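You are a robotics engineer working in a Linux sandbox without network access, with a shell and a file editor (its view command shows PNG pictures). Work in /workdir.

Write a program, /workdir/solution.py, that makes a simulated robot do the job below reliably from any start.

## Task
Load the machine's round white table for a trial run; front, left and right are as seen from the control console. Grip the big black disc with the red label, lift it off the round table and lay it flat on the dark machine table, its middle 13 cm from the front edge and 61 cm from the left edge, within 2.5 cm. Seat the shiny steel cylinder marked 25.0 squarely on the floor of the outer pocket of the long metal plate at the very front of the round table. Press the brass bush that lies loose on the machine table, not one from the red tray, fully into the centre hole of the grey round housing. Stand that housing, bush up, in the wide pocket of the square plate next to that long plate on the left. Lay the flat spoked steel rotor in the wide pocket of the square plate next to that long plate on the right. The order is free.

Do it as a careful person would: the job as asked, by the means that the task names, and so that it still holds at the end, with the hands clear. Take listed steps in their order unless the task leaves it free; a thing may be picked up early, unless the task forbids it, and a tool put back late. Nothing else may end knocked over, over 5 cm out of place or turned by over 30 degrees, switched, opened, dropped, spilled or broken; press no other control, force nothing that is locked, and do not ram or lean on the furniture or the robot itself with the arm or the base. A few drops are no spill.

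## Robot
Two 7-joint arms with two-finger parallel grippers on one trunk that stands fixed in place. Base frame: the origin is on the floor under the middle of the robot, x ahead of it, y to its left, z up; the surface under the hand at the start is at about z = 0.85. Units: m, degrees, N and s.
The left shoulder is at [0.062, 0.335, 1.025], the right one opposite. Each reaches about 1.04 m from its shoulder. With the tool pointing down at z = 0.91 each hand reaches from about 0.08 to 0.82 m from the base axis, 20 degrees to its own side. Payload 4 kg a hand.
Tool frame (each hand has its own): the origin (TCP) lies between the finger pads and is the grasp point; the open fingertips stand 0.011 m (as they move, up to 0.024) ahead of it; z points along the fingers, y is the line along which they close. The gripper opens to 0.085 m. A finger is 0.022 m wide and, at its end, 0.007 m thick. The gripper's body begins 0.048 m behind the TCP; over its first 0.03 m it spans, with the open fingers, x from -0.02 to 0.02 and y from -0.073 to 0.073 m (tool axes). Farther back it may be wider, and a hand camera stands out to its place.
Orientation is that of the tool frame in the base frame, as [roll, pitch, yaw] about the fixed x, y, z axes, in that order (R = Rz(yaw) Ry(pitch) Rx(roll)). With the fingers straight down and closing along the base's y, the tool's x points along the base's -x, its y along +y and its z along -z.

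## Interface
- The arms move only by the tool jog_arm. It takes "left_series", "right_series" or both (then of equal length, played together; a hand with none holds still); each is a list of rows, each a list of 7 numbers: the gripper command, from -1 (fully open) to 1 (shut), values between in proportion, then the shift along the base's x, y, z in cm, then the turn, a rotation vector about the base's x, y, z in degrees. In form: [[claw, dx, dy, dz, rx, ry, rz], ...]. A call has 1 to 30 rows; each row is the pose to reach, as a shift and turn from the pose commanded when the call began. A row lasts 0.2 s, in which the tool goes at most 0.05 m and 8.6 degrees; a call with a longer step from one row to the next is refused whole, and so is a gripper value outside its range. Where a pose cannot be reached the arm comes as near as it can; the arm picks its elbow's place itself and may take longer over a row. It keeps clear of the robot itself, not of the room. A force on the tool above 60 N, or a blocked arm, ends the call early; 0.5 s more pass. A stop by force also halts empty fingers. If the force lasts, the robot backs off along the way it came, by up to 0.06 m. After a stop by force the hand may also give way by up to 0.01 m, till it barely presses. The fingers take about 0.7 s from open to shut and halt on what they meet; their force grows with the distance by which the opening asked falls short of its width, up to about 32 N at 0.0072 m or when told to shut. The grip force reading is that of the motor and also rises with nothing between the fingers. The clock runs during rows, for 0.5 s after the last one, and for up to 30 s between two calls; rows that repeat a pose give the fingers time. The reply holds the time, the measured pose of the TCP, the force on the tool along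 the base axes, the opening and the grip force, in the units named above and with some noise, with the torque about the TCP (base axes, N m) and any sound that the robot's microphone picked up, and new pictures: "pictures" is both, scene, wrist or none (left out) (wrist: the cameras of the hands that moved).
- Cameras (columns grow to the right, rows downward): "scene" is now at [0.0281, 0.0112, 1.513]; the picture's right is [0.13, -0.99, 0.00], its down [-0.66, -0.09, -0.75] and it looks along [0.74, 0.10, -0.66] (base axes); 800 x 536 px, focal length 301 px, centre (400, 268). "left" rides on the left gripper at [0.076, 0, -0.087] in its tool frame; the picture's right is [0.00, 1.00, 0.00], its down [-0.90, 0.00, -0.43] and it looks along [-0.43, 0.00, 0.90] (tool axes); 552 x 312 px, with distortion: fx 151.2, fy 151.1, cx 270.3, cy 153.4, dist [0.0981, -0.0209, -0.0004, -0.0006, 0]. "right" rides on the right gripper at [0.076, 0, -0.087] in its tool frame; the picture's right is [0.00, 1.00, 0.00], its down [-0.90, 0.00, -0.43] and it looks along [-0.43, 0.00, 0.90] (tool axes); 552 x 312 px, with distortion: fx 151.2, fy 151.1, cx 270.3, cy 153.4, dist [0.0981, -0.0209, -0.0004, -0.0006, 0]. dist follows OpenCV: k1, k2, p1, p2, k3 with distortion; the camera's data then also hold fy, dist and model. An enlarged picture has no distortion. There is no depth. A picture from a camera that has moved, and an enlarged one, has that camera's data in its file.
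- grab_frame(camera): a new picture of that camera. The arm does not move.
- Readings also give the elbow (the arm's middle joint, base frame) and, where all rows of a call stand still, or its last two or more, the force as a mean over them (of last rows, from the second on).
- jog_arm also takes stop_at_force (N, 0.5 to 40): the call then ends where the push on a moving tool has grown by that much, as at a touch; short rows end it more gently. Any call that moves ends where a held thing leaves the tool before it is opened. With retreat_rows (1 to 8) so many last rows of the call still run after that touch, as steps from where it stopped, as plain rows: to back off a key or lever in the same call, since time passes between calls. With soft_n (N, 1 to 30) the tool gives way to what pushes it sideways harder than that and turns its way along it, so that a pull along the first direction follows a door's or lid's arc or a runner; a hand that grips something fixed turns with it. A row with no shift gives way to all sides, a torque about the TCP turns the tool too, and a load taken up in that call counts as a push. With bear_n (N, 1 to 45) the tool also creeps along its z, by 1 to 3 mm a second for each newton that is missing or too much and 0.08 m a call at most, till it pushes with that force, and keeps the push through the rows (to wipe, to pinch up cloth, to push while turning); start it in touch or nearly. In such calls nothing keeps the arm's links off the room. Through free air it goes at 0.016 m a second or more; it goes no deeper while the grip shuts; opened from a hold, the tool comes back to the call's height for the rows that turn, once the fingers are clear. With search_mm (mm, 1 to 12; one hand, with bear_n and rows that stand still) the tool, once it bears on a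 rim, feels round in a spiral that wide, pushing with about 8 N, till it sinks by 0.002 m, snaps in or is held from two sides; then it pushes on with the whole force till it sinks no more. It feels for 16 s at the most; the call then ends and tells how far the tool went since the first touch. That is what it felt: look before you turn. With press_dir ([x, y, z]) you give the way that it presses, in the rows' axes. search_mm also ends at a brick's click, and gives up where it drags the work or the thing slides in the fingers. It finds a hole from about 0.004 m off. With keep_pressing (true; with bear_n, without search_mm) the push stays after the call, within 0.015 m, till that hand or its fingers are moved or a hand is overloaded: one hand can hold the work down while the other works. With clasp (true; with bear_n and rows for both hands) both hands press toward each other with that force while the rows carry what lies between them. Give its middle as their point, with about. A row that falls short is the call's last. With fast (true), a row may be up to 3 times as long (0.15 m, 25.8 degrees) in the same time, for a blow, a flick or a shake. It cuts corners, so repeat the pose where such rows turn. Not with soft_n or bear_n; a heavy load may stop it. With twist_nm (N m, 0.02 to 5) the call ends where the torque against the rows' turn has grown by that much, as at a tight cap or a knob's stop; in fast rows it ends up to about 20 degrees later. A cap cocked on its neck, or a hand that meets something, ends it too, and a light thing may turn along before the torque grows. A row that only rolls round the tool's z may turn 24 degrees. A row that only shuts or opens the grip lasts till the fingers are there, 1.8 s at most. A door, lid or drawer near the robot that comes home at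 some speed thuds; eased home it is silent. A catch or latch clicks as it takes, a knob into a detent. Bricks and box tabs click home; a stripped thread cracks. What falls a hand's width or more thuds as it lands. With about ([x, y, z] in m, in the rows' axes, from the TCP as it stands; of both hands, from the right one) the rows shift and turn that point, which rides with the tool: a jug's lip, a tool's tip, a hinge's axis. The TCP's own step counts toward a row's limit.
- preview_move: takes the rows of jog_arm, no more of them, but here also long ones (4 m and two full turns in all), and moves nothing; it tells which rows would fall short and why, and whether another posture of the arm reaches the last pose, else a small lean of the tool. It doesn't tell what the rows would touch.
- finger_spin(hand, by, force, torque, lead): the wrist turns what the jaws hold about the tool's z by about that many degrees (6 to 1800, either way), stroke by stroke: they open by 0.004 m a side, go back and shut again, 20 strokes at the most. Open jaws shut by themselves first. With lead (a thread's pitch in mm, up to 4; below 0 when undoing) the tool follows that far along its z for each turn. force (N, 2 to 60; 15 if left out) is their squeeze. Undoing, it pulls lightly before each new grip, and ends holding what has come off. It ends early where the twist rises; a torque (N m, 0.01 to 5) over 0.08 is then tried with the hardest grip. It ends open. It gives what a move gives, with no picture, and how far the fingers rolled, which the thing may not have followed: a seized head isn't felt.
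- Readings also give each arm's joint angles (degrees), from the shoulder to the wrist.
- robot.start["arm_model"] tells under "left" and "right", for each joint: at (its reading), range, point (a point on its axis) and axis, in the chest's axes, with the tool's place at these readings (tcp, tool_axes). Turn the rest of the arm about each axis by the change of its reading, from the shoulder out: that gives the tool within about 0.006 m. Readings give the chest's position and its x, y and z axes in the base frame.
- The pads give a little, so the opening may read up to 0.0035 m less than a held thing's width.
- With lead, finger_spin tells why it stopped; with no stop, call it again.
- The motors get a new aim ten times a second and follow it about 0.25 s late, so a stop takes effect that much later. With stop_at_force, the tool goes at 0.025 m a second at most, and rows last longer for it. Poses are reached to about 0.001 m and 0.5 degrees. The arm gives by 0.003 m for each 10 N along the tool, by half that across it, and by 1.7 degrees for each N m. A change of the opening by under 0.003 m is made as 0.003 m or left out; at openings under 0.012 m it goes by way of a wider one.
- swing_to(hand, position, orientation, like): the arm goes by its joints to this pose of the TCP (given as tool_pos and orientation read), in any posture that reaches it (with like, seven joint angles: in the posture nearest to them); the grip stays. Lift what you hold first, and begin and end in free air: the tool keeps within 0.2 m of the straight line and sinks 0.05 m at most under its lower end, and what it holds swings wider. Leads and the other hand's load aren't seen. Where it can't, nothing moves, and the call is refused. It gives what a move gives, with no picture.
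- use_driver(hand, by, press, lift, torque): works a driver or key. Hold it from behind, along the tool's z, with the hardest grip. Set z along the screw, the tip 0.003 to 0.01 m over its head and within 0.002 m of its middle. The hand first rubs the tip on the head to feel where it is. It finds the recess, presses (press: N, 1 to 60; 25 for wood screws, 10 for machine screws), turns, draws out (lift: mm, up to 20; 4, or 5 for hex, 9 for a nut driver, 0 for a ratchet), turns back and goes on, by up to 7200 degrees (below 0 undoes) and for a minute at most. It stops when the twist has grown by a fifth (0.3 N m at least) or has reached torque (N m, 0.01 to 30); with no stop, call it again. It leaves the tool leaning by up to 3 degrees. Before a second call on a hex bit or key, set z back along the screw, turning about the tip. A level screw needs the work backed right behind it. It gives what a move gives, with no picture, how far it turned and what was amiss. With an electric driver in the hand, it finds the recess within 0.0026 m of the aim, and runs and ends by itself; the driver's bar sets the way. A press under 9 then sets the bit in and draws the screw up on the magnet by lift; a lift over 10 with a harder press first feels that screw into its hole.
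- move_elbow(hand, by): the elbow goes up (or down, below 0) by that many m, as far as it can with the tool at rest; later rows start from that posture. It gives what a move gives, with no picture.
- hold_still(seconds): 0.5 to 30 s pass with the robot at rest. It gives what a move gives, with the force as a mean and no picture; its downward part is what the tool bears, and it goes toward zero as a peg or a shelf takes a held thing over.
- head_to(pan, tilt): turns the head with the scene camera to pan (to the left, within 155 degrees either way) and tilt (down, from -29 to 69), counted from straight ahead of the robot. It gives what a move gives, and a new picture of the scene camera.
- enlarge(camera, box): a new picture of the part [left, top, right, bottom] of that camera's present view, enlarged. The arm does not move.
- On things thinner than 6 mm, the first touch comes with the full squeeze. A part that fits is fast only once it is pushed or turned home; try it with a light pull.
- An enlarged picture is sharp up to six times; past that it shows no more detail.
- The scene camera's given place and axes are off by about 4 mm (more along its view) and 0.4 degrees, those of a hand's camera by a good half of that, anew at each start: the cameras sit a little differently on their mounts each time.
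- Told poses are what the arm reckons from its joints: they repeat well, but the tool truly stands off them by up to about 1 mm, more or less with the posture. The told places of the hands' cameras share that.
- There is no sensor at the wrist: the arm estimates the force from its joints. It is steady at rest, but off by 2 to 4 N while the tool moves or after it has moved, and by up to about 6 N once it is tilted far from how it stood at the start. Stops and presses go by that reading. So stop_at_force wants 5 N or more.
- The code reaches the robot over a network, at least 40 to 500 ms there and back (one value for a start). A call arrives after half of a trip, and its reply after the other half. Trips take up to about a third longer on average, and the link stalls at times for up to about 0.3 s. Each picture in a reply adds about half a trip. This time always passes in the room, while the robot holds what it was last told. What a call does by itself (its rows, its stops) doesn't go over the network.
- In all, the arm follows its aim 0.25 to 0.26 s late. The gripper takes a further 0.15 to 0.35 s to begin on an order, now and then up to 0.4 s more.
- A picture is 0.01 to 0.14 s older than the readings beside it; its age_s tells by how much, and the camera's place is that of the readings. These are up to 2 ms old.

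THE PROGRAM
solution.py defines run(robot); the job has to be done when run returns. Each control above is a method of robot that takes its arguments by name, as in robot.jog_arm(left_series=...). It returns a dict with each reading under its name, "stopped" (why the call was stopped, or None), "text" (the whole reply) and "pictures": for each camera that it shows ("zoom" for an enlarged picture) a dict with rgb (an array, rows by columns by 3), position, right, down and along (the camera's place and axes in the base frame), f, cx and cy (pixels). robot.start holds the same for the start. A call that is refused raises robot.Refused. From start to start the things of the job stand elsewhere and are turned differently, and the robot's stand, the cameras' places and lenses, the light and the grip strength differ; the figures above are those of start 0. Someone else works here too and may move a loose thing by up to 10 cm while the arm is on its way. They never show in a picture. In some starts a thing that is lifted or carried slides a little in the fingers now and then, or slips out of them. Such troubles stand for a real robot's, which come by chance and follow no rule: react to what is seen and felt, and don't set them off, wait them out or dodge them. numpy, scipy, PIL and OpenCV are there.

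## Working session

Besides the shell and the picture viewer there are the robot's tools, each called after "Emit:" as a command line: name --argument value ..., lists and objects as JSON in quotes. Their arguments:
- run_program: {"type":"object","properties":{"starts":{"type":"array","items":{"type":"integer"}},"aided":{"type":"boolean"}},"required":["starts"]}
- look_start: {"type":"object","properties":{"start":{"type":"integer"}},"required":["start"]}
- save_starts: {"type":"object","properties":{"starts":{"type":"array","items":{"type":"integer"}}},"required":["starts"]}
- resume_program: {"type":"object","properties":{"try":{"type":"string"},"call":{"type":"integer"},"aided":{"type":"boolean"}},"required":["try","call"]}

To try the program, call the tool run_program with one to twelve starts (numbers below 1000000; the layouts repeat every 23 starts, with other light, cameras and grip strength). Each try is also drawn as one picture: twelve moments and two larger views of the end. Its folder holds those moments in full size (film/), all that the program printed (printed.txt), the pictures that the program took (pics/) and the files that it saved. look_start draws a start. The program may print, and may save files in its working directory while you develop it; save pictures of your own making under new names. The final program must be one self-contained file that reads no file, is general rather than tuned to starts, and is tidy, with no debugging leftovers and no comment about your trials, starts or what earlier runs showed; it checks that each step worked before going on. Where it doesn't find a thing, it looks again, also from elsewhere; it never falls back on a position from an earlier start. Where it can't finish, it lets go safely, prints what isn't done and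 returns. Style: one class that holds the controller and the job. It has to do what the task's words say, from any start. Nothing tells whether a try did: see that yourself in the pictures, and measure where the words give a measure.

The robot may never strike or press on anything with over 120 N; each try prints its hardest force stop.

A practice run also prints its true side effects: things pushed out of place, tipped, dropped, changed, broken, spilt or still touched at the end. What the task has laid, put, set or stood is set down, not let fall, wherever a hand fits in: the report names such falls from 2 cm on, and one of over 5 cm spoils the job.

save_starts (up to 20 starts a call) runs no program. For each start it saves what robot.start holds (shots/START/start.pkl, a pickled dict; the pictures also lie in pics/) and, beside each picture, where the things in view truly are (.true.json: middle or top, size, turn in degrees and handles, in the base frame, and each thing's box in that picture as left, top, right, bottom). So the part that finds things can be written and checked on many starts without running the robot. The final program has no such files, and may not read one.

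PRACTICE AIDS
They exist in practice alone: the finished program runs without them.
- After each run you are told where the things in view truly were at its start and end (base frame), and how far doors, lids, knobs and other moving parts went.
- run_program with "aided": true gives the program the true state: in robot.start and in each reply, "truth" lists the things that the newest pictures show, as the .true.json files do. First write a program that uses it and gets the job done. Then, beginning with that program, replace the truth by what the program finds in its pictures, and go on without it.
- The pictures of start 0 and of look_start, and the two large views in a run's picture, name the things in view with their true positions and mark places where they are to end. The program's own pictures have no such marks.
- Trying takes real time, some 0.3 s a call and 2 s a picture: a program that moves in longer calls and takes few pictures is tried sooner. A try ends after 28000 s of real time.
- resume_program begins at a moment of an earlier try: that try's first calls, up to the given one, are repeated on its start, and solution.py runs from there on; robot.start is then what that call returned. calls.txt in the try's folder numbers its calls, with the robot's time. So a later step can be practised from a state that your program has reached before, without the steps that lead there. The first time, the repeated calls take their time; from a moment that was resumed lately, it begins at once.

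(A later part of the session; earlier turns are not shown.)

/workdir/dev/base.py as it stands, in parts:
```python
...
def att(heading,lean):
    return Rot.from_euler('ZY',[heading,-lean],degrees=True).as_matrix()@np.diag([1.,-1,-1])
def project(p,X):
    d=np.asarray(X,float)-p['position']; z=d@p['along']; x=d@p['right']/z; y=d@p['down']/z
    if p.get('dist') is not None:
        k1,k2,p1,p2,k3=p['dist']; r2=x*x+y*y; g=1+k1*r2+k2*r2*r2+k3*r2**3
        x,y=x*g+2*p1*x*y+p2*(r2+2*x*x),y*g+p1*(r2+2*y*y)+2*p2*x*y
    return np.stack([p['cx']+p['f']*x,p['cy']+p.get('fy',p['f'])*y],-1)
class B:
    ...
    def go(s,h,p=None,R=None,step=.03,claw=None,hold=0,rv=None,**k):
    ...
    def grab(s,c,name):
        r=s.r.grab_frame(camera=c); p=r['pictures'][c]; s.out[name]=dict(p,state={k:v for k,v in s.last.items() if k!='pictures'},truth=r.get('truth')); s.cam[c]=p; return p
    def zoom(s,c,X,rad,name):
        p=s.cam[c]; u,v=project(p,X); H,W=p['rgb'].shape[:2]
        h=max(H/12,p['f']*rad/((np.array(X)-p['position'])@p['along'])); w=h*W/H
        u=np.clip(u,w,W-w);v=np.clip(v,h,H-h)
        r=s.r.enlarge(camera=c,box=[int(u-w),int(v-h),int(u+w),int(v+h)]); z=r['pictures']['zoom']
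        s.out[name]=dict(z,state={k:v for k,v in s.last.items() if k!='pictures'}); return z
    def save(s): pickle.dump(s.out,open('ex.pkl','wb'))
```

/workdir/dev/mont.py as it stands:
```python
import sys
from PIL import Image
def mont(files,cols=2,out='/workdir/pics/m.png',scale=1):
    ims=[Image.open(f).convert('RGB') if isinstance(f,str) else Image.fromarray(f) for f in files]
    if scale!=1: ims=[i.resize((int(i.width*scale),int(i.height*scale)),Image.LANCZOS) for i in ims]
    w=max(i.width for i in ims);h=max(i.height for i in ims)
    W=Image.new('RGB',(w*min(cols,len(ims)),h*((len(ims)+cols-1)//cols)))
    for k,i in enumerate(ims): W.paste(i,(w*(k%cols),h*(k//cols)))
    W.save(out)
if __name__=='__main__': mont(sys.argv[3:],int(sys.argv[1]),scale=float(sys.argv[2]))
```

View /workdir/pics/m.png

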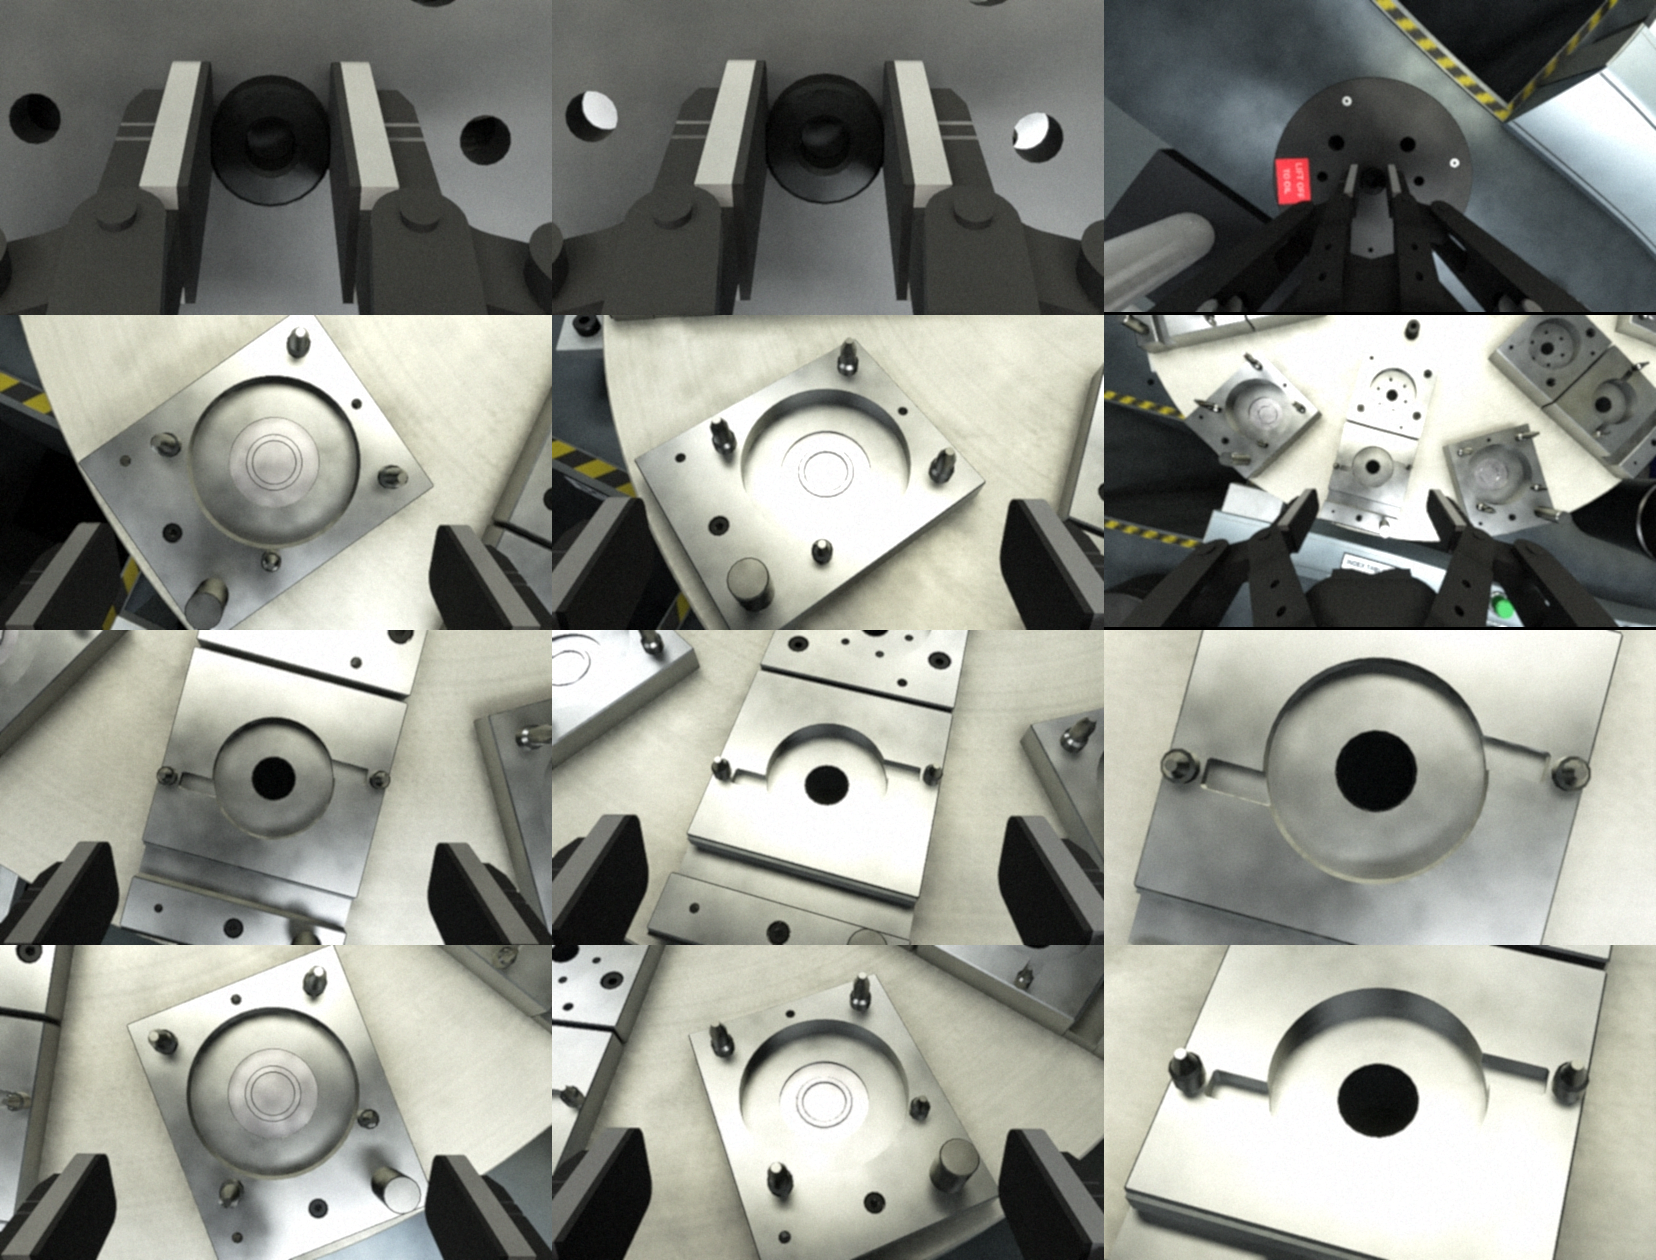

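```bash
cd /workdir/dev; cat > meas.py <<'E'
import numpy as np,pickle,cv2
from base import *
from mont import mont
from scipy import ndimage as ni
def ortho(p,c,half,res):
    n=int(half/res); g=np.arange(-n,n+1)*res
    X=np.stack(np.broadcast_arrays(c[0]-g[:,None],c[1]-g[None,:],c[2]),-1)
    uv=project(p,X).astype(np.float32)
    return cv2.remap(p['rgb'],uv[...,0]-.5,uv[...,1]-.5,cv2.INTER_LINEAR)
def edges(p,c,r,span,pol,arc=(0,360),n=120):
    th=np.radians(np.linspace(*arc,n,endpoint=False)); rr=r+np.linspace(-span,span,81)
    X=np.array(c)+np.stack([np.cos(th)[:,None]*rr,np.sin(th)[:,None]*rr,0*th[:,None]*rr],-1)
    uv=project(p,X)-.5; g=p['rgb'].astype(float).mean(2)
    P=ni.map_coordinates(g,[uv[...,1],uv[...,0]],order=1)
    D=ni.gaussian_filter1d(P,max(1,.00025/(rr[1]-rr[0])),axis=1,order=1); D=D*pol if pol else abs(D)
    k=D.argmax(1); ok=(k>0)&(k<80)&(D.max(1)>.3*np.median(D.max(1)))
    return (uv+.5)[np.arange(n),k][ok]
def fix(p,e):
    A=np.array([p['right'],p['down'],p['along']]).T
    U,_,V=np.linalg.svd(A);A=U@V
    B=A@Rot.from_rotvec(e[3:]).as_matrix()
    return dict(p,position=p['position']+A@e[:3],right=B[:,0],down=B[:,1],along=B[:,2])
def back(p,uv,z):
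    uv=np.asarray(uv,float)
    d=p['along']+((uv[...,:1]-p['cx'])*p['right']+(uv[...,1:]-p['cy'])*p['down'])/p['f']
    return p['position']+d*((z-p['position'][2])/d[...,2:])
def circ(P):
    P=P[:,:2];w=np.ones(len(P))
    for i in range(12):
        A=np.c_[2*P,np.ones(len(P))]; s=np.linalg.lstsq(A*w[:,None],(P**2).sum(1)*w,rcond=None)[0]
        r=np.sqrt(s[2]+s[:2]@s[:2]); e=np.linalg.norm(P-s[:2],axis=1)-r; w=1/(1+(e/(2*np.median(abs(e))+1e-6))**2)
    return s[:2],r,e
o=pickle.load(open('../runs/004_start0/ex.pkl','rb')); o.update(pickle.load(open('../runs/005_start0/ex.pkl','rb')))
if __name__=='__main__':
    from scipy.optimize import least_squares
    C={'hole':([.732,-.1,.93],.0095,1,['M0','M0z','M1','M1z','M2','M2z']),'hh':([.388,-.225,.872],.006,1,['housing0','housing1']),
       'bush':([.45,-.24,.863],.010,-1,['bush0','bush1']),'master':([.413,-.113,.875],.0235,-1,['master0','master1'])}
    obs=[];x0=[0]*6
    for j,(n,(c,r,pol,ks)) in enumerate(C.items()):
        x0+=[*c,r]
        for k in ks:
            cc=np.array(c);rr=r
            for span in (.005,.003,.001):
                uv=edges(o[k],cc,rr,span,pol,(90,270) if k in('master1','bush1') else (0,360)); c2,rr,e=circ(back(o[k],uv,c[2])); cc[:2]=c2
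            print(k,np.round((cc-c)*1000,2),round(rr*1000,2),round(np.median(abs(e))*1000,3))
            obs.append((j,k,uv[abs(e)<.0003]))
    def res(x,v=0):
        out=[x[:3]/.003*.3,x[3:6]/.005*.3]
        for j,k,uv in obs:
            c=x[6+4*j:10+4*j]; P=back(fix(o[k],x[:6]),uv,c[2]); out.append((np.linalg.norm(P[:,:2]-c[:2],axis=1)-c[3])*1000)
            if v: c2,r,_=circ(P); print(k,np.round((c2-c[:2])*1000,2),round(r*1000,3))
        return np.concatenate(out)
    s=least_squares(res,x0,x_scale=.001); res(s.x,1)
    print(np.round(s.x[:3]*1000,2),np.degrees(s.x[3:6]).round(3)); print((s.x[6:].reshape(-1,4)*1000).round(2)); np.save('e0.npy',s.x[:6])
    for k in ['M0','M0z','M1','housing0','a1','a2']:
        p=o[k];st=p['state'];R=Rot.from_euler('xyz',st['right_orientation'],degrees=True).as_matrix()
        print(k,(R.T@(p['position']-st['right_tool_pos'])*1000).round(2),(R.T@np.array([p['right'],p['down'],p['along']]).T).T.round(4).tolist())
E
python3 meas.py
```

```text
M0 [3.9  2.32 0.  ] 9.15 0.025
M0z [3.92 2.41 0.  ] 9.32 0.024
M1 [4.03 2.06 0.  ] 9.19 0.026
M1z [4.09 2.15 0.  ] 9.36 0.025
M2 [2.14 3.51 0.  ] 9.16 0.03
M2z [2.12 3.56 0.  ] 9.31 0.03
housing0 [4.56 1.35 0.  ] 6.23 0.027
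housing1 [5.15 1.38 0.  ] 6.08 0.024
bush0 [4.47 1.4  0.  ] 10.04 0.027
bush1 [5.18 1.32 0.  ] 9.72 0.032
master0 [4.37 1.55 0.  ] 23.68 0.062
master1 [4.87 1.31 0.  ] 23.07 0.025
M0 [-0.04  0.07] 8.875
M0z [-0.02  0.15] 9.037
M1 [ 0.   -0.15] 8.899
M1z [ 0.06 -0.06] 9.068
M2 [ 0.01 -0.02] 8.892
M2z [-0.01  0.02] 9.038
housing0 [-0.    0.03] 5.996
housing1 [ 0.   -0.03] 5.944
bush0 [0.   0.07] 9.691
bush1 [-0.11 -0.07] 9.582
master0 [0.05 0.07] 22.784
master1 [-0.1  -0.09] 22.735
[2.55 4.36 4.68] [ 0.468 -0.329 -0.238]
[[ 733.48  -99.97  930.97    8.97]
 [ 389.19 -225.31  873.77    5.96]
 [ 451.06 -240.3   864.31    9.68]
 [ 413.94 -113.23  876.36   22.81]]
M0 [ 7.696e+01 -7.000e-02 -8.690e+01] [[-0.0017, 1.0, -0.0011], [-0.9038, -0.002, -0.4281], [-0.428, 0.0004, 0.9038]]
M0z [ 7.700e+01 -7.000e-02 -8.699e+01] [[-0.0016, 1.0, -0.001], [-0.9039, -0.0019, -0.428], [-0.4279, 0.0003, 0.9038]]
M1 [ 76.97   0.11 -86.3 ] [[-0.0016, 1.0, -0.0034], [-0.9032, -0.0029, -0.4292], [-0.4292, 0.0025, 0.9032]]
housing0 [ 76.98  -0.09 -87.29] [[-0.002, 1.0, 0.0012], [-0.9038, -0.0014, -0.4279], [-0.4279, -0.002, 0.9038]]
a1 [ 76.87   0.39 -87.09] [[-0.0026, 1.0, -0.0002], [-0.9039, -0.0023, -0.4276], [-0.4276, -0.0009, 0.904]]
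a2 [ 77.16   0.3  -87.17] [[-0.0029, 1.0, -0.0006], [-0.9039, -0.0029, -0.4277], [-0.4277, -0.0007, 0.904]]
```

```bash
cd /workdir; cat > dev/ex4.py <<'E'
def run(robot):
    b=B(robot); h='right'
    T={}
    def upd(tr):
        for t in tr:
            p=np.array(t.get('centre',t.get('top')))
            if t['name']=='brass bush' and p[2]>.858: continue
            T[t['name']]=p
    upd(robot.start['truth'])
    o=T['machine table front']
    b.go('left',[.33,.55,1.12],rv=[0,0,175]); b.go('left',None,att(0,25))
    b.go(h,[.33,-.62,1.12],rv=[0,0,-175]); b.go(h,None,att(-20,25))
    r=robot.head_to(pan=-10,tilt=52); upd(r['truth']); b.cam['scene']=b.out['s']=r['pictures']['scene']
    z=b.zoom('scene',o+[.55,.04,.07],.26,'dial')
    b.zoom('scene',o+[0,.15,0],.2,'t0'); b.zoom('scene',o+[0,-.3,0],.2,'t1')
    r=robot.head_to(pan=40,tilt=52); b.out['s2']=r['pictures']['scene']
    b.go('left',o+[-.02,.76,.22],att(0,25),hold=2); b.grab('left','corner')
    b.go('left',[.33,.55,1.12])
    for n in ['rotor','brass bush','tall housing','setting master']:
        X=T[n]; hd=np.degrees(np.arctan2(X[1]+.335,X[0]))*.5; u=np.array([np.cos(np.radians(hd)),np.sin(np.radians(hd)),0])
        b.go(h,X-.02*u+[0,0,.085],att(hd,18),hold=2)
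        b.grab(h,n+'w'); b.zoom(h,X,.045,n)
    r=robot.enlarge(camera='right',box=[100,100,200,160]); print(r.keys()); print(robot.grab_frame(camera='right').keys())
    b.out['T']=T
    b.save()
E
cat dev/base.py dev/ex4.py > solution.py
```

```text
(no output)
```

Emit:
run_program --starts '[1,2,4,5,7,19]' --aided true

```text
start 1: the program ran to its end; ended at 37 s after 26 calls; force stops 0; side effects: none; picture: runs/006_start1/film.png
truly, at the start (base frame, m): disc middle [0.68, -0.135, 0.967], turned -90.0 degrees; machine table front top [0.298, -0.14, 0.85], turned -90.0 degrees; setting master middle [0.198, -0.056, 0.862], turned 171.0 degrees; first housing nest top [0.632, -0.1, 0.93], turned 180.0 degrees; tall housing middle [0.213, -0.144, 0.865], turned -41.0 degrees; sixth wide nest top [0.66, 0.038, 0.929], turned 150.0 degrees; rotor middle [0.356, -0.471, 0.856], turned 37.0 degrees; first wide nest top [0.66, -0.239, 0.929], turned -150.0 degrees; index button middle [0.506, -0.3, 0.911], slid to -0.0 (shut 0.0, open 0.005); ram button middle [0.506, -0.355, 0.911], slid to -0.0 (shut 0.0, open 0.005); brass bush middle [0.35, -0.24, 0.856], turned -90.0 degrees; gauge button middle [0.506, -0.41, 0.911], slid to -0.0 (shut 0.0, open 0.005); cycle button middle [0.506, -0.465, 0.911], slid to -0.0 (shut 0.0, open 0.005); reset button middle [0.506, -0.52, 0.911], slid to -0.0 (shut 0.0, open 0.005); housing middle [0.766, 0.132, 0.943], turned -52.0 degrees; emergency stop middle [0.506, -0.585, 0.932], slid to 0.0 (shut 0.0, open 0.008)
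truly, at the end (base frame, m): disc middle [0.68, -0.135, 0.967], turned -90.0 degrees; machine table front top [0.298, -0.14, 0.85], turned -90.0 degrees; setting master middle [0.198, -0.056, 0.862], turned 171.0 degrees; first housing nest top [0.632, -0.1, 0.93], turned 180.0 degrees; tall housing middle [0.213, -0.144, 0.865], turned -41.0 degrees; sixth wide nest top [0.66, 0.038, 0.929], turned 150.0 degrees; rotor middle [0.356, -0.471, 0.856], turned 37.0 degrees; first wide nest top [0.66, -0.239, 0.929], turned -150.0 degrees; brass bush middle [0.35, -0.24, 0.856], turned -90.0 degrees; brass bush middle [0.468, 0.499, 0.86], turned -90.0 degrees; housing middle [0.485, 0.584, 0.867], turned -6.0 degrees; brass bush middle [0.468, 0.465, 0.86], turned -90.0 degrees; housing middle [0.485, 0.645, 0.867], turned -43.0 degrees; brass bush middle [0.468, 0.431, 0.86], turned -90.0 degrees; brass bush middle [0.508, 0.499, 0.86], turned -90.0 degrees; brass bush middle [0.508, 0.465, 0.86], turned -90.0 degrees
truly, parts that move: index button slides from 0 (shut) to 5 (open) mm: -0 at the start, -0 to -0 on the way, -0 at the end; ram button slides from 0 (shut) to 5 (open) mm: -0 at the start, -0 to -0 on the way, -0 at the end; gauge button slides from 0 (shut) to 5 (open) mm: -0 at the start, -0 to -0 on the way, -0 at the end; cycle button slides from 0 (shut) to 5 (open) mm: -0 at the start, -0 to -0 on the way, -0 at the end; reset button slides from 0 (shut) to 5 (open) mm: -0 at the start, -0 to -0 on the way, -0 at the end; emergency stop slides from 0 (shut) to 8 (open) mm: 0 at the start, 0 to 0 on the way, 0 at the end; lamp switch turns from 0 (shut) to 90 (open) degrees: 90 at the start, 90 to 90 on the way, 90 at the end
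go 5.5 [0.3298, 0.551, 1.1197] [179.6, 0.1, -4.8] F [0.6, 0.2, 0.4] w 0.0852 0.0 J [-5.2, 4.9, 38.5, 88.7, -3.2, 87.8, 48.6] None
go 7.1 [0.3294, 0.5503, 1.1196] [-179.5, -25.0, 0.0] F [-0.1, -1.8, 1.5] w 0.0852 0.0 J [-2.8, -12.7, 43.6, 106.1, -9.8, 65.7, 49.6] None
go 12.7 [0.3296, -0.62, 1.1198] [-179.5, 0.0, 5.1] F [1.5, -2.0, -2.7] w 0.0852 0.0 J [-85.4, 18.4, -54.2, 78.7, 14.4, 90.7, 37.9] None
go 14.4 [0.3302, -0.6208, 1.1201] [179.6, -24.9, -20.3] F [0.0, -0.6, -1.5] w 0.0852 0.0 J [-110.6, -3.7, -47.6, 100.4, -21.0, 64.3, 48.5] None
go 21.2 [0.2787, 0.6202, 1.07] [179.8, -25.0, -0.2] F [0.0, -1.7, 1.6] w 0.0852 0.0 J [-3.1, -2.4, 69.4, 108.5, -23.7, 66.6, 81.2] None
go 23.2 [0.3299, 0.5492, 1.1206] [180.0, -24.9, -0.1] F [-0.5, -0.9, 1.4] w 0.0852 0.1 J [-1.9, -12.5, 44.6, 105.7, -10.2, 66.3, 49.9] None
go 25.9 [0.3365, -0.4674, 0.9412] [-179.9, -18.2, -10.2] F [-0.5, -1.7, -3.3] w 0.0852 0.2 J [-107.3, -2.4, -69.1, 132.8, -19.6, 33.3, 42.6] None
go 29.5 [0.33, -0.2426, 0.9403] [179.8, -17.7, 7.6] F [1.0, -0.4, -2.7] w 0.0852 0.0 J [-74.3, -30.2, -64.1, 136.1, -44.8, 48.4, 45.0] None
go 32.7 [0.1943, -0.1514, 0.9499] [-179.9, -18.2, 20.8] F [0.1, -1.3, -1.7] w 0.0852 0.0 J [-39.4, -51.7, -44.2, 139.8, -44.1, 68.7, 35.8] None
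go 35.3 [0.1797, -0.0652, 0.947] [-179.9, -17.9, 27.4] F [1.3, -1.0, -2.2] w 0.0852 0.0 J [-39.5, -56.7, -56.6, 131.3, -53.0, 73.4, 29.4] None
dict_keys(['stopped', 'text', '5.40 times; it has an f, cx and cy of its own', 'truth', 'pictures'])
dict_keys(['stopped', 'text', 'taken', 'truth', 'pictures'])

start 2: the program ran to its end; ended at 39 s after 26 calls; force stops 0; side effects: none; picture: runs/006_start2/film.png
truly, at the start (base frame, m): disc middle [0.73, -0.135, 0.967], turned -90.0 degrees; machine table front top [0.348, -0.14, 0.85], turned -90.0 degrees; setting master middle [0.456, -0.153, 0.862], turned -38.0 degrees; first housing nest top [0.682, -0.1, 0.93], turned 180.0 degrees; tall housing middle [0.365, -0.161, 0.865], turned -49.0 degrees; sixth wide nest top [0.71, 0.038, 0.929], turned 150.0 degrees; rotor middle [0.441, -0.475, 0.856], turned -138.0 degrees; first wide nest top [0.71, -0.239, 0.929], turned -150.0 degrees; brass bush middle [0.4, -0.24, 0.856], turned -90.0 degrees; index button middle [0.556, -0.3, 0.911], slid to -0.0 (shut 0.0, open 0.005); ram button middle [0.556, -0.355, 0.911], slid to -0.0 (shut 0.0, open 0.005); gauge button middle [0.556, -0.41, 0.911], slid to -0.0 (shut 0.0, open 0.005); housing middle [0.816, 0.132, 0.943], turned -52.0 degrees
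truly, at the end (base frame, m): disc middle [0.73, -0.135, 0.967], turned -90.0 degrees; machine table front top [0.348, -0.14, 0.85], turned -90.0 degrees; setting master middle [0.456, -0.153, 0.862], turned -38.0 degrees; first housing nest top [0.682, -0.1, 0.93], turned 180.0 degrees; tall housing middle [0.365, -0.161, 0.865], turned -49.0 degrees; sixth wide nest top [0.71, 0.038, 0.929], turned 150.0 degrees; rotor middle [0.441, -0.475, 0.856], turned -138.0 degrees; first wide nest top [0.71, -0.239, 0.929], turned -150.0 degrees; brass bush middle [0.4, -0.24, 0.856], turned -90.0 degrees; index button middle [0.556, -0.3, 0.911], slid to -0.0 (shut 0.0, open 0.005); ram button middle [0.556, -0.355, 0.911], slid to -0.0 (shut 0.0, open 0.005); gauge button middle [0.556, -0.41, 0.911], slid to -0.0 (shut 0.0, open 0.005); brass bush middle [0.518, 0.499, 0.86], turned -90.0 degrees; housing middle [0.535, 0.584, 0.867], turned -6.0 degrees; brass bush middle [0.518, 0.465, 0.86], turned -90.0 degrees; housing middle [0.535, 0.645, 0.867], turned -43.0 degrees
truly, parts that move: index button slides from 0 (shut) to 5 (open) mm: -0 at the start, -0 to -0 on the way, -0 at the end; ram button slides from 0 (shut) to 5 (open) mm: -0 at the start, -0 to -0 on the way, -0 at the end; gauge button slides from 0 (shut) to 5 (open) mm: -0 at the start, -0 to -0 on the way, -0 at the end; emergency stop slides from 0 (shut) to 8 (open) mm: 0 at the start, 0 to 0 on the way, 0 at the end; lamp switch turns from 0 (shut) to 90 (open) degrees: 90 at the start, 90 to 90 on the way, 90 at the end; reset button slides from 0 (shut) to 5 (open) mm: -0 at the start, -0 to -0 on the way, -0 at the end; cycle button slides from 0 (shut) to 5 (open) mm: -0 at the start, -0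 to -0 on the way, -0 at the end
go 5.5 [0.3292, 0.5504, 1.12] [179.6, 0.2, -4.9] F [-0.5, 0.8, 0.4] w 0.0853 0.0 J [-10.0, 4.7, 33.0, 88.6, -2.7, 87.8, 47.9] None
go 7.2 [0.3296, 0.5501, 1.1204] [-179.7, -24.9, 0.0] F [-1.6, 1.3, -1.2] w 0.0853 0.1 J [-9.9, -11.1, 38.9, 105.7, -12.6, 66.6, 52.5] None
go 12.8 [0.3297, -0.6202, 1.1199] [-180.0, 0.2, 4.9] F [-0.4, 1.4, -0.9] w 0.0853 0.1 J [6.6, 24.1, 83.1, 81.8, -23.8, 94.7, 78.8] None
go 14.7 [0.3298, -0.62, 1.1201] [179.8, -25.2, -19.8] F [-0.2, 2.7, -0.3] w 0.0853 0.0 J [37.7, 17.0, 120.1, 103.2, -38.0, 75.4, 68.7] None
go 21.9 [0.328, 0.6203, 1.0693] [-179.9, -25.5, -0.1] F [-0.2, 0.4, 0.3] w 0.0853 0.2 J [-14.3, 2.5, 53.8, 106.3, -28.3, 64.9, 78.6] None
go 23.8 [0.3299, 0.5494, 1.1207] [-179.7, -25.5, -0.1] F [-1.7, 3.0, -0.1] w 0.0853 0.0 J [-8.9, -11.6, 39.6, 106.1, -12.5, 66.1, 52.4] None
go 26.8 [0.4208, -0.4719, 0.941] [-179.8, -18.4, -9.0] F [0.8, 2.7, -0.1] w 0.0853 0.0 J [40.6, 31.5, 95.1, 125.1, -55.7, 56.8, 74.4] None
go 30.6 [0.38, -0.2428, 0.9412] [179.9, -17.8, 6.7] F [-0.3, 3.0, -0.4] w 0.0853 0.0 J [90.0, 42.6, 115.2, 132.9, -55.7, 63.1, 58.8] None
go 34.2 [0.346, -0.1648, 0.9496] [-179.9, -17.9, 12.9] F [-0.4, 1.1, -0.6] w 0.0853 0.1 J [113.6, 33.8, 112.1, 131.5, -45.5, 51.8, 36.3] None
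go 37.2 [0.4362, -0.1569, 0.9471] [179.9, -18.1, 10.8] F [1.4, 2.3, -0.2] w 0.0853 0.1 J [91.0, 35.1, 92.9, 120.0, -49.7, 52.1, 36.1] None
dict_keys(['stopped', 'text', '5.40 times; it has an f, cx and cy of its own', 'truth', 'pictures'])
dict_keys(['stopped', 'text', 'taken', 'truth', 'pictures'])

start 4: the program ran to its end; ended at 45 s after 26 calls; force stops 0; side effects: none; picture: runs/006_start4/film.png
truly, at the start (base frame, m): disc middle [0.68, -0.135, 0.967], turned -90.0 degrees; machine table front top [0.298, -0.14, 0.85], turned -90.0 degrees; setting master middle [0.395, -0.356, 0.862], turned 166.0 degrees; first housing nest top [0.632, -0.1, 0.93], turned 180.0 degrees; tall housing middle [0.371, -0.13, 0.865], turned 46.0 degrees; sixth wide nest top [0.66, 0.039, 0.929], turned 150.0 degrees; rotor middle [0.403, -0.531, 0.856], turned -141.0 degrees; first wide nest top [0.66, -0.238, 0.929], turned -150.0 degrees; ram button middle [0.506, -0.355, 0.911], slid to -0.0 (shut 0.0, open 0.005); gauge button middle [0.506, -0.41, 0.911], slid to -0.0 (shut 0.0, open 0.005); index button middle [0.506, -0.3, 0.911], slid to -0.0 (shut 0.0, open 0.005); cycle button middle [0.506, -0.465, 0.911], slid to -0.0 (shut 0.0, open 0.005); reset button middle [0.506, -0.52, 0.911], slid to -0.0 (shut 0.0, open 0.005); emergency stop middle [0.506, -0.585, 0.932], slid to 0.0 (shut 0.0, open 0.008); brass bush middle [0.35, -0.24, 0.856], turned -90.0 degrees; lamp switch middle [0.506, -0.66, 0.916], turned to 90.0 degrees (shut 0.0, open 90.0)
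truly, at the end (base frame, m): disc middle [0.68, -0.135, 0.967], turned -90.0 degrees; machine table front top [0.298, -0.14, 0.85], turned -90.0 degrees; setting master middle [0.395, -0.356, 0.862], turned 166.0 degrees; first housing nest top [0.632, -0.1, 0.93], turned 180.0 degrees; tall housing middle [0.371, -0.13, 0.865], turned 46.0 degrees; sixth wide nest top [0.66, 0.039, 0.929], turned 150.0 degrees; rotor middle [0.403, -0.531, 0.856], turned -141.0 degrees; first wide nest top [0.66, -0.238, 0.929], turned -150.0 degrees; ram button middle [0.506, -0.355, 0.911], slid to -0.0 (shut 0.0, open 0.005); gauge button middle [0.506, -0.41, 0.911], slid to -0.0 (shut 0.0, open 0.005); index button middle [0.506, -0.3, 0.911], slid to -0.0 (shut 0.0, open 0.005); brass bush middle [0.35, -0.24, 0.856], turned -90.0 degrees; cycle button middle [0.506, -0.465, 0.911], slid to -0.0 (shut 0.0, open 0.005); reset button middle [0.506, -0.52, 0.911], slid to -0.0 (shut 0.0, open 0.005); emergency stop middle [0.506, -0.585, 0.932], slid to 0.0 (shut 0.0, open 0.008); brass bush middle [0.468, 0.499, 0.86], turned -90.0 degrees
truly, parts that move: ram button slides from 0 (shut) to 5 (open) mm: -0 at the start, -0 to -0 on the way, -0 at the end; gauge button slides from 0 (shut) to 5 (open) mm: -0 at the start, -0 to -0 on the way, -0 at the end; index button slides from 0 (shut) to 5 (open) mm: -0 at the start, -0 to -0 on the way, -0 at the end; cycle button slides from 0 (shut) to 5 (open) mm: -0 at the start, -0 to -0 on the way, -0 at the end; reset button slides from 0 (shut) to 5 (open) mm: -0 at the start, -0 to -0 on the way, -0 at the end; emergency stop slides from 0 (shut) to 8 (open) mm: 0 at the start, 0 to 0 on the way, 0 at the end; lamp switch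 turns from 0 (shut) to 90 (open) degrees: 90 at the start, 90 to 90 on the way, 90 at the end
go 5.6 [0.3302, 0.5506, 1.12] [179.8, 0.2, -4.7] F [0.8, 0.7, 0.4] w 0.0852 0.0 J [-1.5, 5.0, 42.4, 88.8, -3.3, 87.8, 48.7] None
go 7.5 [0.3302, 0.5502, 1.12] [-179.9, -25.2, -0.1] F [1.6, -0.1, 1.6] w 0.0852 0.1 J [1.3, -13.4, 46.7, 106.0, -8.9, 65.6, 48.6] None
go 13.4 [0.33, -0.6203, 1.12] [180.0, 0.0, 5.0] F [-0.3, 1.7, -0.1] w 0.0852 0.0 J [86.2, -16.9, 119.7, 81.7, 14.6, 89.8, 39.5] None
go 15.3 [0.3302, -0.6206, 1.1203] [180.0, -24.7, -20.1] F [0.3, 1.2, -0.5] w 0.0852 0.0 J [57.3, 8.9, 129.0, 102.5, -27.8, 69.0, 58.0] None
go 24.0 [0.2781, 0.6195, 1.0694] [-179.8, -25.2, -0.1] F [2.0, 0.1, 2.7] w 0.0852 0.0 J [5.5, -5.4, 75.2, 109.1, -20.3, 64.6, 77.6] None
go 26.5 [0.3295, 0.5506, 1.1204] [-179.7, -25.1, -0.1] F [1.2, 0.0, 1.6] w 0.0852 0.0 J [1.0, -13.5, 46.3, 106.0, -8.7, 65.6, 48.4] None
go 29.3 [0.3837, -0.5261, 0.9405] [179.9, -18.3, -12.9] F [-1.1, 0.8, 1.2] w 0.0852 0.1 J [86.0, -11.4, 119.3, 125.9, 6.0, 31.4, 17.7] None
go 34.2 [0.3294, -0.2427, 0.9409] [179.8, -17.9, 7.4] F [-0.1, -0.3, -0.6] w 0.0852 0.0 J [111.1, 31.6, 123.8, 139.1, -43.7, 49.7, 46.7] None
go 37.8 [0.3518, -0.135, 0.9502] [-179.5, -18.0, 14.5] F [-1.1, -1.2, -1.4] w 0.0852 0.1 J [112.9, 34.9, 107.7, 128.7, -47.3, 52.6, 33.9] None
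go 42.2 [0.375, -0.3554, 0.9469] [179.7, -18.0, -1.2] F [-0.1, 1.2, 0.6] w 0.0852 0.0 J [90.6, 16.8, 115.7, 134.6, -34.5, 40.6, 46.8] None
dict_keys(['stopped', 'text', '5.40 times; it has an f, cx and cy of its own', 'truth', 'pictures'])
dict_keys(['stopped', 'text', 'taken', 'truth', 'pictures'])

start 5: the program ran to its end; ended at 37 s after 26 calls; force stops 0; side effects: none; picture: runs/006_start5/film.png
truly, at the start (base frame, m): disc middle [0.68, -0.135, 0.967], turned -90.0 degrees; machine table front top [0.298, -0.14, 0.85], turned -90.0 degrees; setting master middle [0.309, 0.011, 0.862], turned 145.0 degrees; first housing nest top [0.632, -0.1, 0.93], turned 180.0 degrees; tall housing middle [0.254, -0.166, 0.865], turned -133.0 degrees; sixth wide nest top [0.66, 0.039, 0.929], turned 150.0 degrees; rotor middle [0.204, -0.553, 0.856], turned 143.0 degrees; first wide nest top [0.66, -0.238, 0.929], turned -150.0 degrees; housing middle [0.766, 0.132, 0.943], turned -52.0 degrees; brass bush middle [0.35, -0.24, 0.856], turned -90.0 degrees; index button middle [0.506, -0.3, 0.911], slid to -0.0 (shut 0.0, open 0.005); ram button middle [0.506, -0.355, 0.911], slid to -0.0 (shut 0.0, open 0.005); gauge button middle [0.506, -0.41, 0.911], slid to -0.0 (shut 0.0, open 0.005); brass bush middle [0.468, 0.431, 0.86], turned -90.0 degrees; brass bush middle [0.508, 0.431, 0.86], turned -90.0 degrees; cycle button middle [0.506, -0.465, 0.911], slid to -0.0 (shut 0.0, open 0.005)
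truly, at the end (base frame, m): disc middle [0.68, -0.135, 0.967], turned -90.0 degrees; machine table front top [0.298, -0.14, 0.85], turned -90.0 degrees; setting master middle [0.309, 0.011, 0.862], turned 145.0 degrees; first housing nest top [0.632, -0.1, 0.93], turned 180.0 degrees; tall housing middle [0.254, -0.166, 0.865], turned -133.0 degrees; sixth wide nest top [0.66, 0.039, 0.929], turned 150.0 degrees; rotor middle [0.204, -0.553, 0.856], turned 143.0 degrees; first wide nest top [0.66, -0.238, 0.929], turned -150.0 degrees; brass bush middle [0.35, -0.24, 0.856], turned -90.0 degrees; ram button middle [0.506, -0.355, 0.911], slid to -0.0 (shut 0.0, open 0.005); index button middle [0.506, -0.3, 0.911], slid to -0.0 (shut 0.0, open 0.005); brass bush middle [0.468, 0.499, 0.86], turned -90.0 degrees; housing middle [0.485, 0.584, 0.867], turned -6.0 degrees; brass bush middle [0.468, 0.465, 0.86], turned -90.0 degrees; housing middle [0.485, 0.645, 0.867], turned -43.0 degrees; brass bush middle [0.468, 0.431, 0.86], turned -90.0 degrees
truly, parts that move: index button slides from 0 (shut) to 5 (open) mm: -0 at the start, -0 to -0 on the way, -0 at the end; ram button slides from 0 (shut) to 5 (open) mm: -0 at the start, -0 to -0 on the way, -0 at the end; gauge button slides from 0 (shut) to 5 (open) mm: -0 at the start, -0 to -0 on the way, -0 at the end; cycle button slides from 0 (shut) to 5 (open) mm: -0 at the start, -0 to -0 on the way, -0 at the end; emergency stop slides from 0 (shut) to 8 (open) mm: 0 at the start, 0 to 0 on the way, 0 at the end; lamp switch turns from 0 (shut) to 90 (open) degrees: 90 at the start, 90 to 90 on the way, 90 at the end; reset button slides from 0 (shut) to 5 (open) mm: -0 at the start, -0 to -0 on the way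, -0 at the end
go 5.7 [0.33, 0.5499, 1.1199] [-179.9, 0.0, -5.0] F [0.0, -1.2, 0.7] w 0.0852 0.2 J [-18.1, 4.3, 23.4, 88.7, -1.7, 87.2, 46.6] None
go 7.3 [0.33, 0.5502, 1.1198] [179.7, -25.2, 0.3] F [-0.9, 1.1, -0.7] w 0.0852 0.1 J [-23.1, -9.0, 29.4, 105.5, -16.8, 67.8, 57.0] None
go 13.0 [0.3299, -0.62, 1.1196] [-179.6, 0.2, 4.9] F [-0.2, -1.4, -0.2] w 0.0852 0.0 J [84.3, -18.8, 115.0, 81.4, 16.8, 90.8, 36.9] None
go 14.8 [0.3301, -0.6203, 1.1198] [179.6, -25.3, -20.2] F [-1.3, -2.4, -0.5] w 0.0852 0.0 J [54.3, 10.5, 128.0, 103.4, -30.0, 69.1, 60.2] None
go 22.0 [0.2779, 0.6197, 1.0695] [-179.8, -24.8, -0.4] F [1.2, 1.3, 0.2] w 0.0852 0.1 J [-29.3, -1.0, 44.0, 108.4, -25.2, 66.9, 82.5] None
go 24.1 [0.3303, 0.5501, 1.1202] [-179.7, -24.7, -0.4] F [-1.6, 0.9, -0.8] w 0.0852 0.1 J [-22.2, -9.1, 29.5, 105.3, -15.9, 67.7, 56.5] None
go 27.1 [0.1853, -0.5449, 0.9408] [179.9, -18.0, -23.4] F [-0.3, -2.2, 0.9] w 0.0852 0.2 J [51.6, 12.6, 144.7, 139.9, -32.8, 48.8, 91.5] None
go 30.9 [0.2391, -0.4367, 0.9426] [179.9, -17.8, -11.9] F [-0.7, -0.5, -0.4] w 0.0852 0.1 J [115.9, 19.0, 175.2, 145.0, -21.4, 43.6, 61.7] None
go 32.9 [0.2394, -0.4276, 0.9444] [-179.7, -17.4, -11.0] F [-1.1, -1.6, 0.7] w 0.0852 0.1 J [117.7, 19.8, 175.1, 144.8, -20.7, 44.8, 60.0] None
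go 34.8 [0.2412, -0.4183, 0.9462] [-179.6, -17.4, -10.3] F [-1.8, -1.2, -0.8] w 0.0852 0.1 J [120.8, 20.8, 175.4, 144.9, -20.0, 45.3, 57.4] None
dict_keys(['stopped', 'text', '5.40 times; it has an f, cx and cy of its own', 'truth', 'pictures'])
dict_keys(['stopped', 'text', 'taken', 'truth', 'pictures'])

start 7: the program ran to its end; ended at 40 s after 26 calls; force stops 0; side effects: none; picture: runs/006_start7/film.png
truly, at the start (base frame, m): disc middle [0.73, -0.035, 0.967], turned -90.0 degrees; machine table front top [0.348, -0.04, 0.85], turned -90.0 degrees; setting master middle [0.4, 0.094, 0.862], turned 151.0 degrees; first housing nest top [0.682, 0.0, 0.93], turned 180.0 degrees; tall housing middle [0.291, -0.012, 0.865], turned -104.0 degrees; sixth wide nest top [0.71, 0.138, 0.929], turned 150.0 degrees; rotor middle [0.323, -0.162, 0.856], turned 78.0 degrees; first wide nest top [0.71, -0.139, 0.929], turned -150.0 degrees; brass bush middle [0.4, -0.14, 0.856], turned -90.0 degrees; index button middle [0.556, -0.2, 0.911], slid to -0.0 (shut 0.0, open 0.005); ram button middle [0.556, -0.255, 0.911], slid to -0.0 (shut 0.0, open 0.005); gauge button middle [0.556, -0.31, 0.911], slid to -0.0 (shut 0.0, open 0.005); cycle button middle [0.556, -0.365, 0.911], slid to -0.0 (shut 0.0, open 0.005); reset button middle [0.556, -0.42, 0.911], slid to -0.0 (shut 0.0, open 0.005)
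truly, at the end (base frame, m): disc middle [0.73, -0.035, 0.967], turned -90.0 degrees; machine table front top [0.348, -0.04, 0.85], turned -90.0 degrees; setting master middle [0.4, 0.094, 0.862], turned 151.0 degrees; tall housing middle [0.291, -0.012, 0.865], turned -104.0 degrees; sixth wide nest top [0.71, 0.138, 0.929], turned 150.0 degrees; rotor middle [0.323, -0.162, 0.856], turned 78.0 degrees; brass bush middle [0.4, -0.14, 0.856], turned -90.0 degrees; brass bush middle [0.518, 0.565, 0.86], turned -90.0 degrees; brass bush middle [0.518, 0.531, 0.86], turned -90.0 degrees; brass bush middle [0.518, 0.599, 0.86], turned -90.0 degrees; index button middle [0.556, -0.2, 0.911], slid to -0.0 (shut 0.0, open 0.005); brass bush middle [0.558, 0.565, 0.86], turned -90.0 degrees; brass bush middle [0.558, 0.531, 0.86], turned -90.0 degrees; tray middle [0.558, 0.565, 0.86], turned -90.0 degrees; brass bush middle [0.558, 0.599, 0.86], turned -90.0 degrees; housing middle [0.535, 0.684, 0.867], turned -6.0 degrees
truly, parts that move: index button slides from 0 (shut) to 5 (open) mm: -0 at the start, -0 to -0 on the way, -0 at the end; ram button slides from 0 (shut) to 5 (open) mm: -0 at the start, -0 to -0 on the way, -0 at the end; gauge button slides from 0 (shut) to 5 (open) mm: -0 at the start, -0 to -0 on the way, -0 at the end; cycle button slides from 0 (shut) to 5 (open) mm: -0 at the start, -0 to -0 on the way, -0 at the end; reset button slides from 0 (shut) to 5 (open) mm: -0 at the start, -0 to -0 on the way, -0 at the end; lamp switch turns from 0 (shut) to 90 (open) degrees: 90 at the start, 90 to 90 on the way, 90 at the end; emergency stop slides from 0 (shut) to 8 (open) mm: 0 at the start, 0 to 0 on the way, 0 at the end
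go 5.5 [0.3297, 0.5506, 1.1201] [179.6, 0.1, -5.0] F [0.5, 1.0, -1.6] w 0.0852 0.0 J [-8.5, 4.8, 34.8, 88.6, -3.0, 87.8, 48.4] None
go 7.1 [0.3296, 0.5508, 1.1198] [-179.7, -24.9, 0.1] F [1.2, 1.6, -0.4] w 0.0852 0.0 J [-11.3, -10.8, 37.9, 105.8, -13.0, 66.6, 53.0] None
go 12.7 [0.3299, -0.6209, 1.1201] [-179.9, 0.0, 4.7] F [-0.6, -0.4, -4.2] w 0.0852 0.2 J [-15.7, 12.7, 41.5, 81.1, -8.4, 89.4, 61.3] None
go 14.5 [0.3295, -0.6197, 1.1204] [-180.0, -24.9, -19.7] F [-1.6, 0.4, -3.3] w 0.0852 0.0 J [-13.9, -6.1, 41.0, 102.5, -11.6, 62.1, 39.3] None
go 22.1 [0.3282, 0.7197, 1.0697] [-179.8, -25.4, -0.1] F [-0.3, 0.1, -1.7] w 0.0852 0.1 J [-30.8, 19.8, 55.9, 91.6, -42.7, 78.1, 94.5] None
go 24.5 [0.3294, 0.5493, 1.1211] [-179.6, -25.5, 0.0] F [-0.1, 0.0, -0.8] w 0.0852 0.1 J [-7.9, -11.9, 40.2, 106.2, -12.0, 65.9, 51.9] None
go 29.1 [0.3036, -0.1671, 0.9408] [179.9, -18.2, 13.7] F [-1.4, -0.6, -1.2] w 0.0852 0.0 J [-0.8, -4.0, -40.2, 134.8, 10.0, 32.3, -33.7] None
go 31.8 [0.3805, -0.1446, 0.9409] [-179.9, -17.9, 13.2] F [-0.7, -1.1, -2.4] w 0.0852 0.1 J [0.7, 8.9, -38.6, 124.3, 23.3, 34.4, -42.7] None
go 34.9 [0.2727, -0.0198, 0.9505] [179.8, -17.9, 24.2] F [-0.3, -1.4, -3.3] w 0.0852 0.1 J [26.3, 11.7, -44.7, 120.1, 31.6, 43.1, -67.1] None
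go 38.1 [0.3821, 0.0857, 0.9467] [179.9, -18.2, 23.7] F [-0.4, -0.4, -2.6] w 0.0852 0.1 J [32.1, 30.4, -39.2, 96.0, 40.2, 52.0, -64.6] None
dict_keys(['stopped', 'text', '5.40 times; it has an f, cx and cy of its own', 'truth', 'pictures'])
dict_keys(['stopped', 'text', 'taken', 'truth', 'pictures'])

start 19: the program ran to its end; ended at 37 s after 26 calls; force stops 0; side effects: none; picture: runs/006_start19/film.png
truly, at the start (base frame, m): disc middle [0.73, -0.035, 0.967], turned -90.0 degrees; machine table front top [0.348, -0.04, 0.85], turned -90.0 degrees; setting master middle [0.477, 0.22, 0.865], turned 6.0 degrees; first housing nest top [0.682, 0.0, 0.93], turned 180.0 degrees; tall housing middle [0.382, -0.037, 0.865], turned 104.0 degrees; sixth wide nest top [0.71, 0.138, 0.929], turned 150.0 degrees; rotor middle [0.357, -0.437, 0.856], turned -101.0 degrees; first wide nest top [0.71, -0.139, 0.929], turned -150.0 degrees; brass bush middle [0.4, -0.14, 0.856], turned -90.0 degrees; index button middle [0.556, -0.2, 0.911], slid to -0.0 (shut 0.0, open 0.005); ram button middle [0.556, -0.255, 0.911], slid to -0.0 (shut 0.0, open 0.005); gauge button middle [0.556, -0.31, 0.911], slid to -0.0 (shut 0.0, open 0.005); cycle button middle [0.556, -0.365, 0.911], slid to -0.0 (shut 0.0, open 0.005); housing middle [0.816, 0.232, 0.943], turned -52.0 degrees
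truly, at the end (base frame, m): disc middle [0.73, -0.035, 0.967], turned -90.0 degrees; machine table front top [0.348, -0.04, 0.85], turned -90.0 degrees; setting master middle [0.477, 0.22, 0.865], turned 6.0 degrees; tall housing middle [0.382, -0.037, 0.865], turned 104.0 degrees; brass bush middle [0.518, 0.565, 0.86], turned -90.0 degrees; brass bush middle [0.518, 0.531, 0.86], turned -90.0 degrees; brass bush middle [0.518, 0.599, 0.86], turned -90.0 degrees; brass bush middle [0.558, 0.531, 0.86], turned -90.0 degrees; brass bush middle [0.558, 0.565, 0.86], turned -90.0 degrees; tray middle [0.558, 0.565, 0.86], turned -90.0 degrees; brass bush middle [0.558, 0.599, 0.86], turned -90.0 degrees; housing middle [0.535, 0.684, 0.867], turned -6.0 degrees; brass bush middle [0.4, -0.14, 0.856], turned -90.0 degrees; brass bush middle [0.598, 0.565, 0.86], turned -90.0 degrees; brass bush middle [0.598, 0.599, 0.86], turned -90.0 degrees; housing middle [0.535, 0.745, 0.867], turned -43.0 degrees
truly, parts that move: index button slides from 0 (shut) to 5 (open) mm: -0 at the start, -0 to -0 on the way, -0 at the end; ram button slides from 0 (shut) to 5 (open) mm: -0 at the start, -0 to -0 on the way, -0 at the end; gauge button slides from 0 (shut) to 5 (open) mm: -0 at the start, -0 to -0 on the way, -0 at the end; cycle button slides from 0 (shut) to 5 (open) mm: -0 at the start, -0 to -0 on the way, -0 at the end; lamp switch turns from 0 (shut) to 90 (open) degrees: 90 at the start, 90 to 90 on the way, 90 at the end; emergency stop slides from 0 (shut) to 8 (open) mm: 0 at the start, 0 to 0 on the way, 0 at the end; reset button slides from 0 (shut) to 5 (open) mm: -0 at the start, -0 to -0 on the way, -0 at the end
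go 5.4 [0.3298, 0.5505, 1.1204] [179.8, -0.1, -4.8] F [-0.1, 1.5, 1.2] w 0.0851 0.2 J [-29.3, 4.5, 11.5, 88.2, -1.1, 87.5, 45.7] None
go 6.9 [0.3299, 0.5501, 1.12] [-179.6, -24.8, -0.3] F [-1.7, 0.7, 0.9] w 0.0851 0.0 J [-35.3, -8.1, 18.9, 105.2, -18.5, 68.4, 59.3] None
go 12.4 [0.3298, -0.62, 1.1205] [-179.9, -0.1, 4.7] F [-2.7, 1.9, 1.7] w 0.0851 0.1 J [-16.5, 12.4, 40.2, 81.2, -8.1, 89.3, 60.8] None
go 14.1 [0.3302, -0.6197, 1.1206] [179.8, -24.9, -19.9] F [-0.1, -0.9, 0.6] w 0.0851 0.0 J [-15.1, -6.0, 39.7, 102.6, -11.5, 61.8, 39.0] None
go 20.9 [0.328, 0.7207, 1.0703] [179.8, -25.0, 0.3] F [-0.3, 1.3, 1.6] w 0.0851 0.0 J [-48.0, 16.0, 30.4, 90.4, -34.0, 72.8, 86.3] None
go 23.1 [0.3297, 0.5482, 1.1194] [-180.0, -25.0, 0.3] F [-1.0, 1.0, 1.2] w 0.0851 0.1 J [-33.8, -8.4, 20.1, 105.5, -18.4, 68.2, 58.6] None
go 26.0 [0.3367, -0.4339, 0.9404] [-179.8, -18.0, -8.1] F [-3.1, -1.5, 0.5] w 0.0851 0.1 J [-6.0, -5.0, 19.7, 136.5, -7.7, 31.3, 23.8] None
go 29.7 [0.3809, -0.1451, 0.9409] [179.8, -18.1, 12.8] F [-2.5, -1.6, 0.6] w 0.0851 0.0 J [19.7, 6.9, -17.6, 124.8, 17.7, 33.3, -37.6] None
go 32.2 [0.3635, -0.0435, 0.95] [-179.7, -17.9, 19.2] F [-3.3, -1.5, 0.8] w 0.0851 0.0 J [31.6, 12.8, -21.4, 115.7, 22.6, 39.0, -48.7] None
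go 35.8 [0.4581, 0.2113, 0.9496] [-180.0, -18.1, 24.6] F [-2.7, -0.4, 1.2] w 0.0851 0.1 J [49.2, 44.8, -19.1, 62.6, 27.5, 61.7, -47.2] None
dict_keys(['stopped', 'text', '5.40 times; it has an f, cx and cy of its own', 'truth', 'pictures'])
dict_keys(['stopped', 'text', 'taken', 'truth', 'pictures'])
```

```bash
cd /workdir/dev; python3 -c "
import pickle,cv2
from mont import mont
ims=[]
for s in [1,2,4,7,19]:
    o=pickle.load(open(f'../runs/006_start{s}/ex.pkl','rb'))
    ims+=[o['corner']['rgb'],cv2.resize(o['t0']['rgb'],(470,315)),o['setting master']['rgb']]
mont(ims,3,scale=.9)
"
```

```text
(no output)
```

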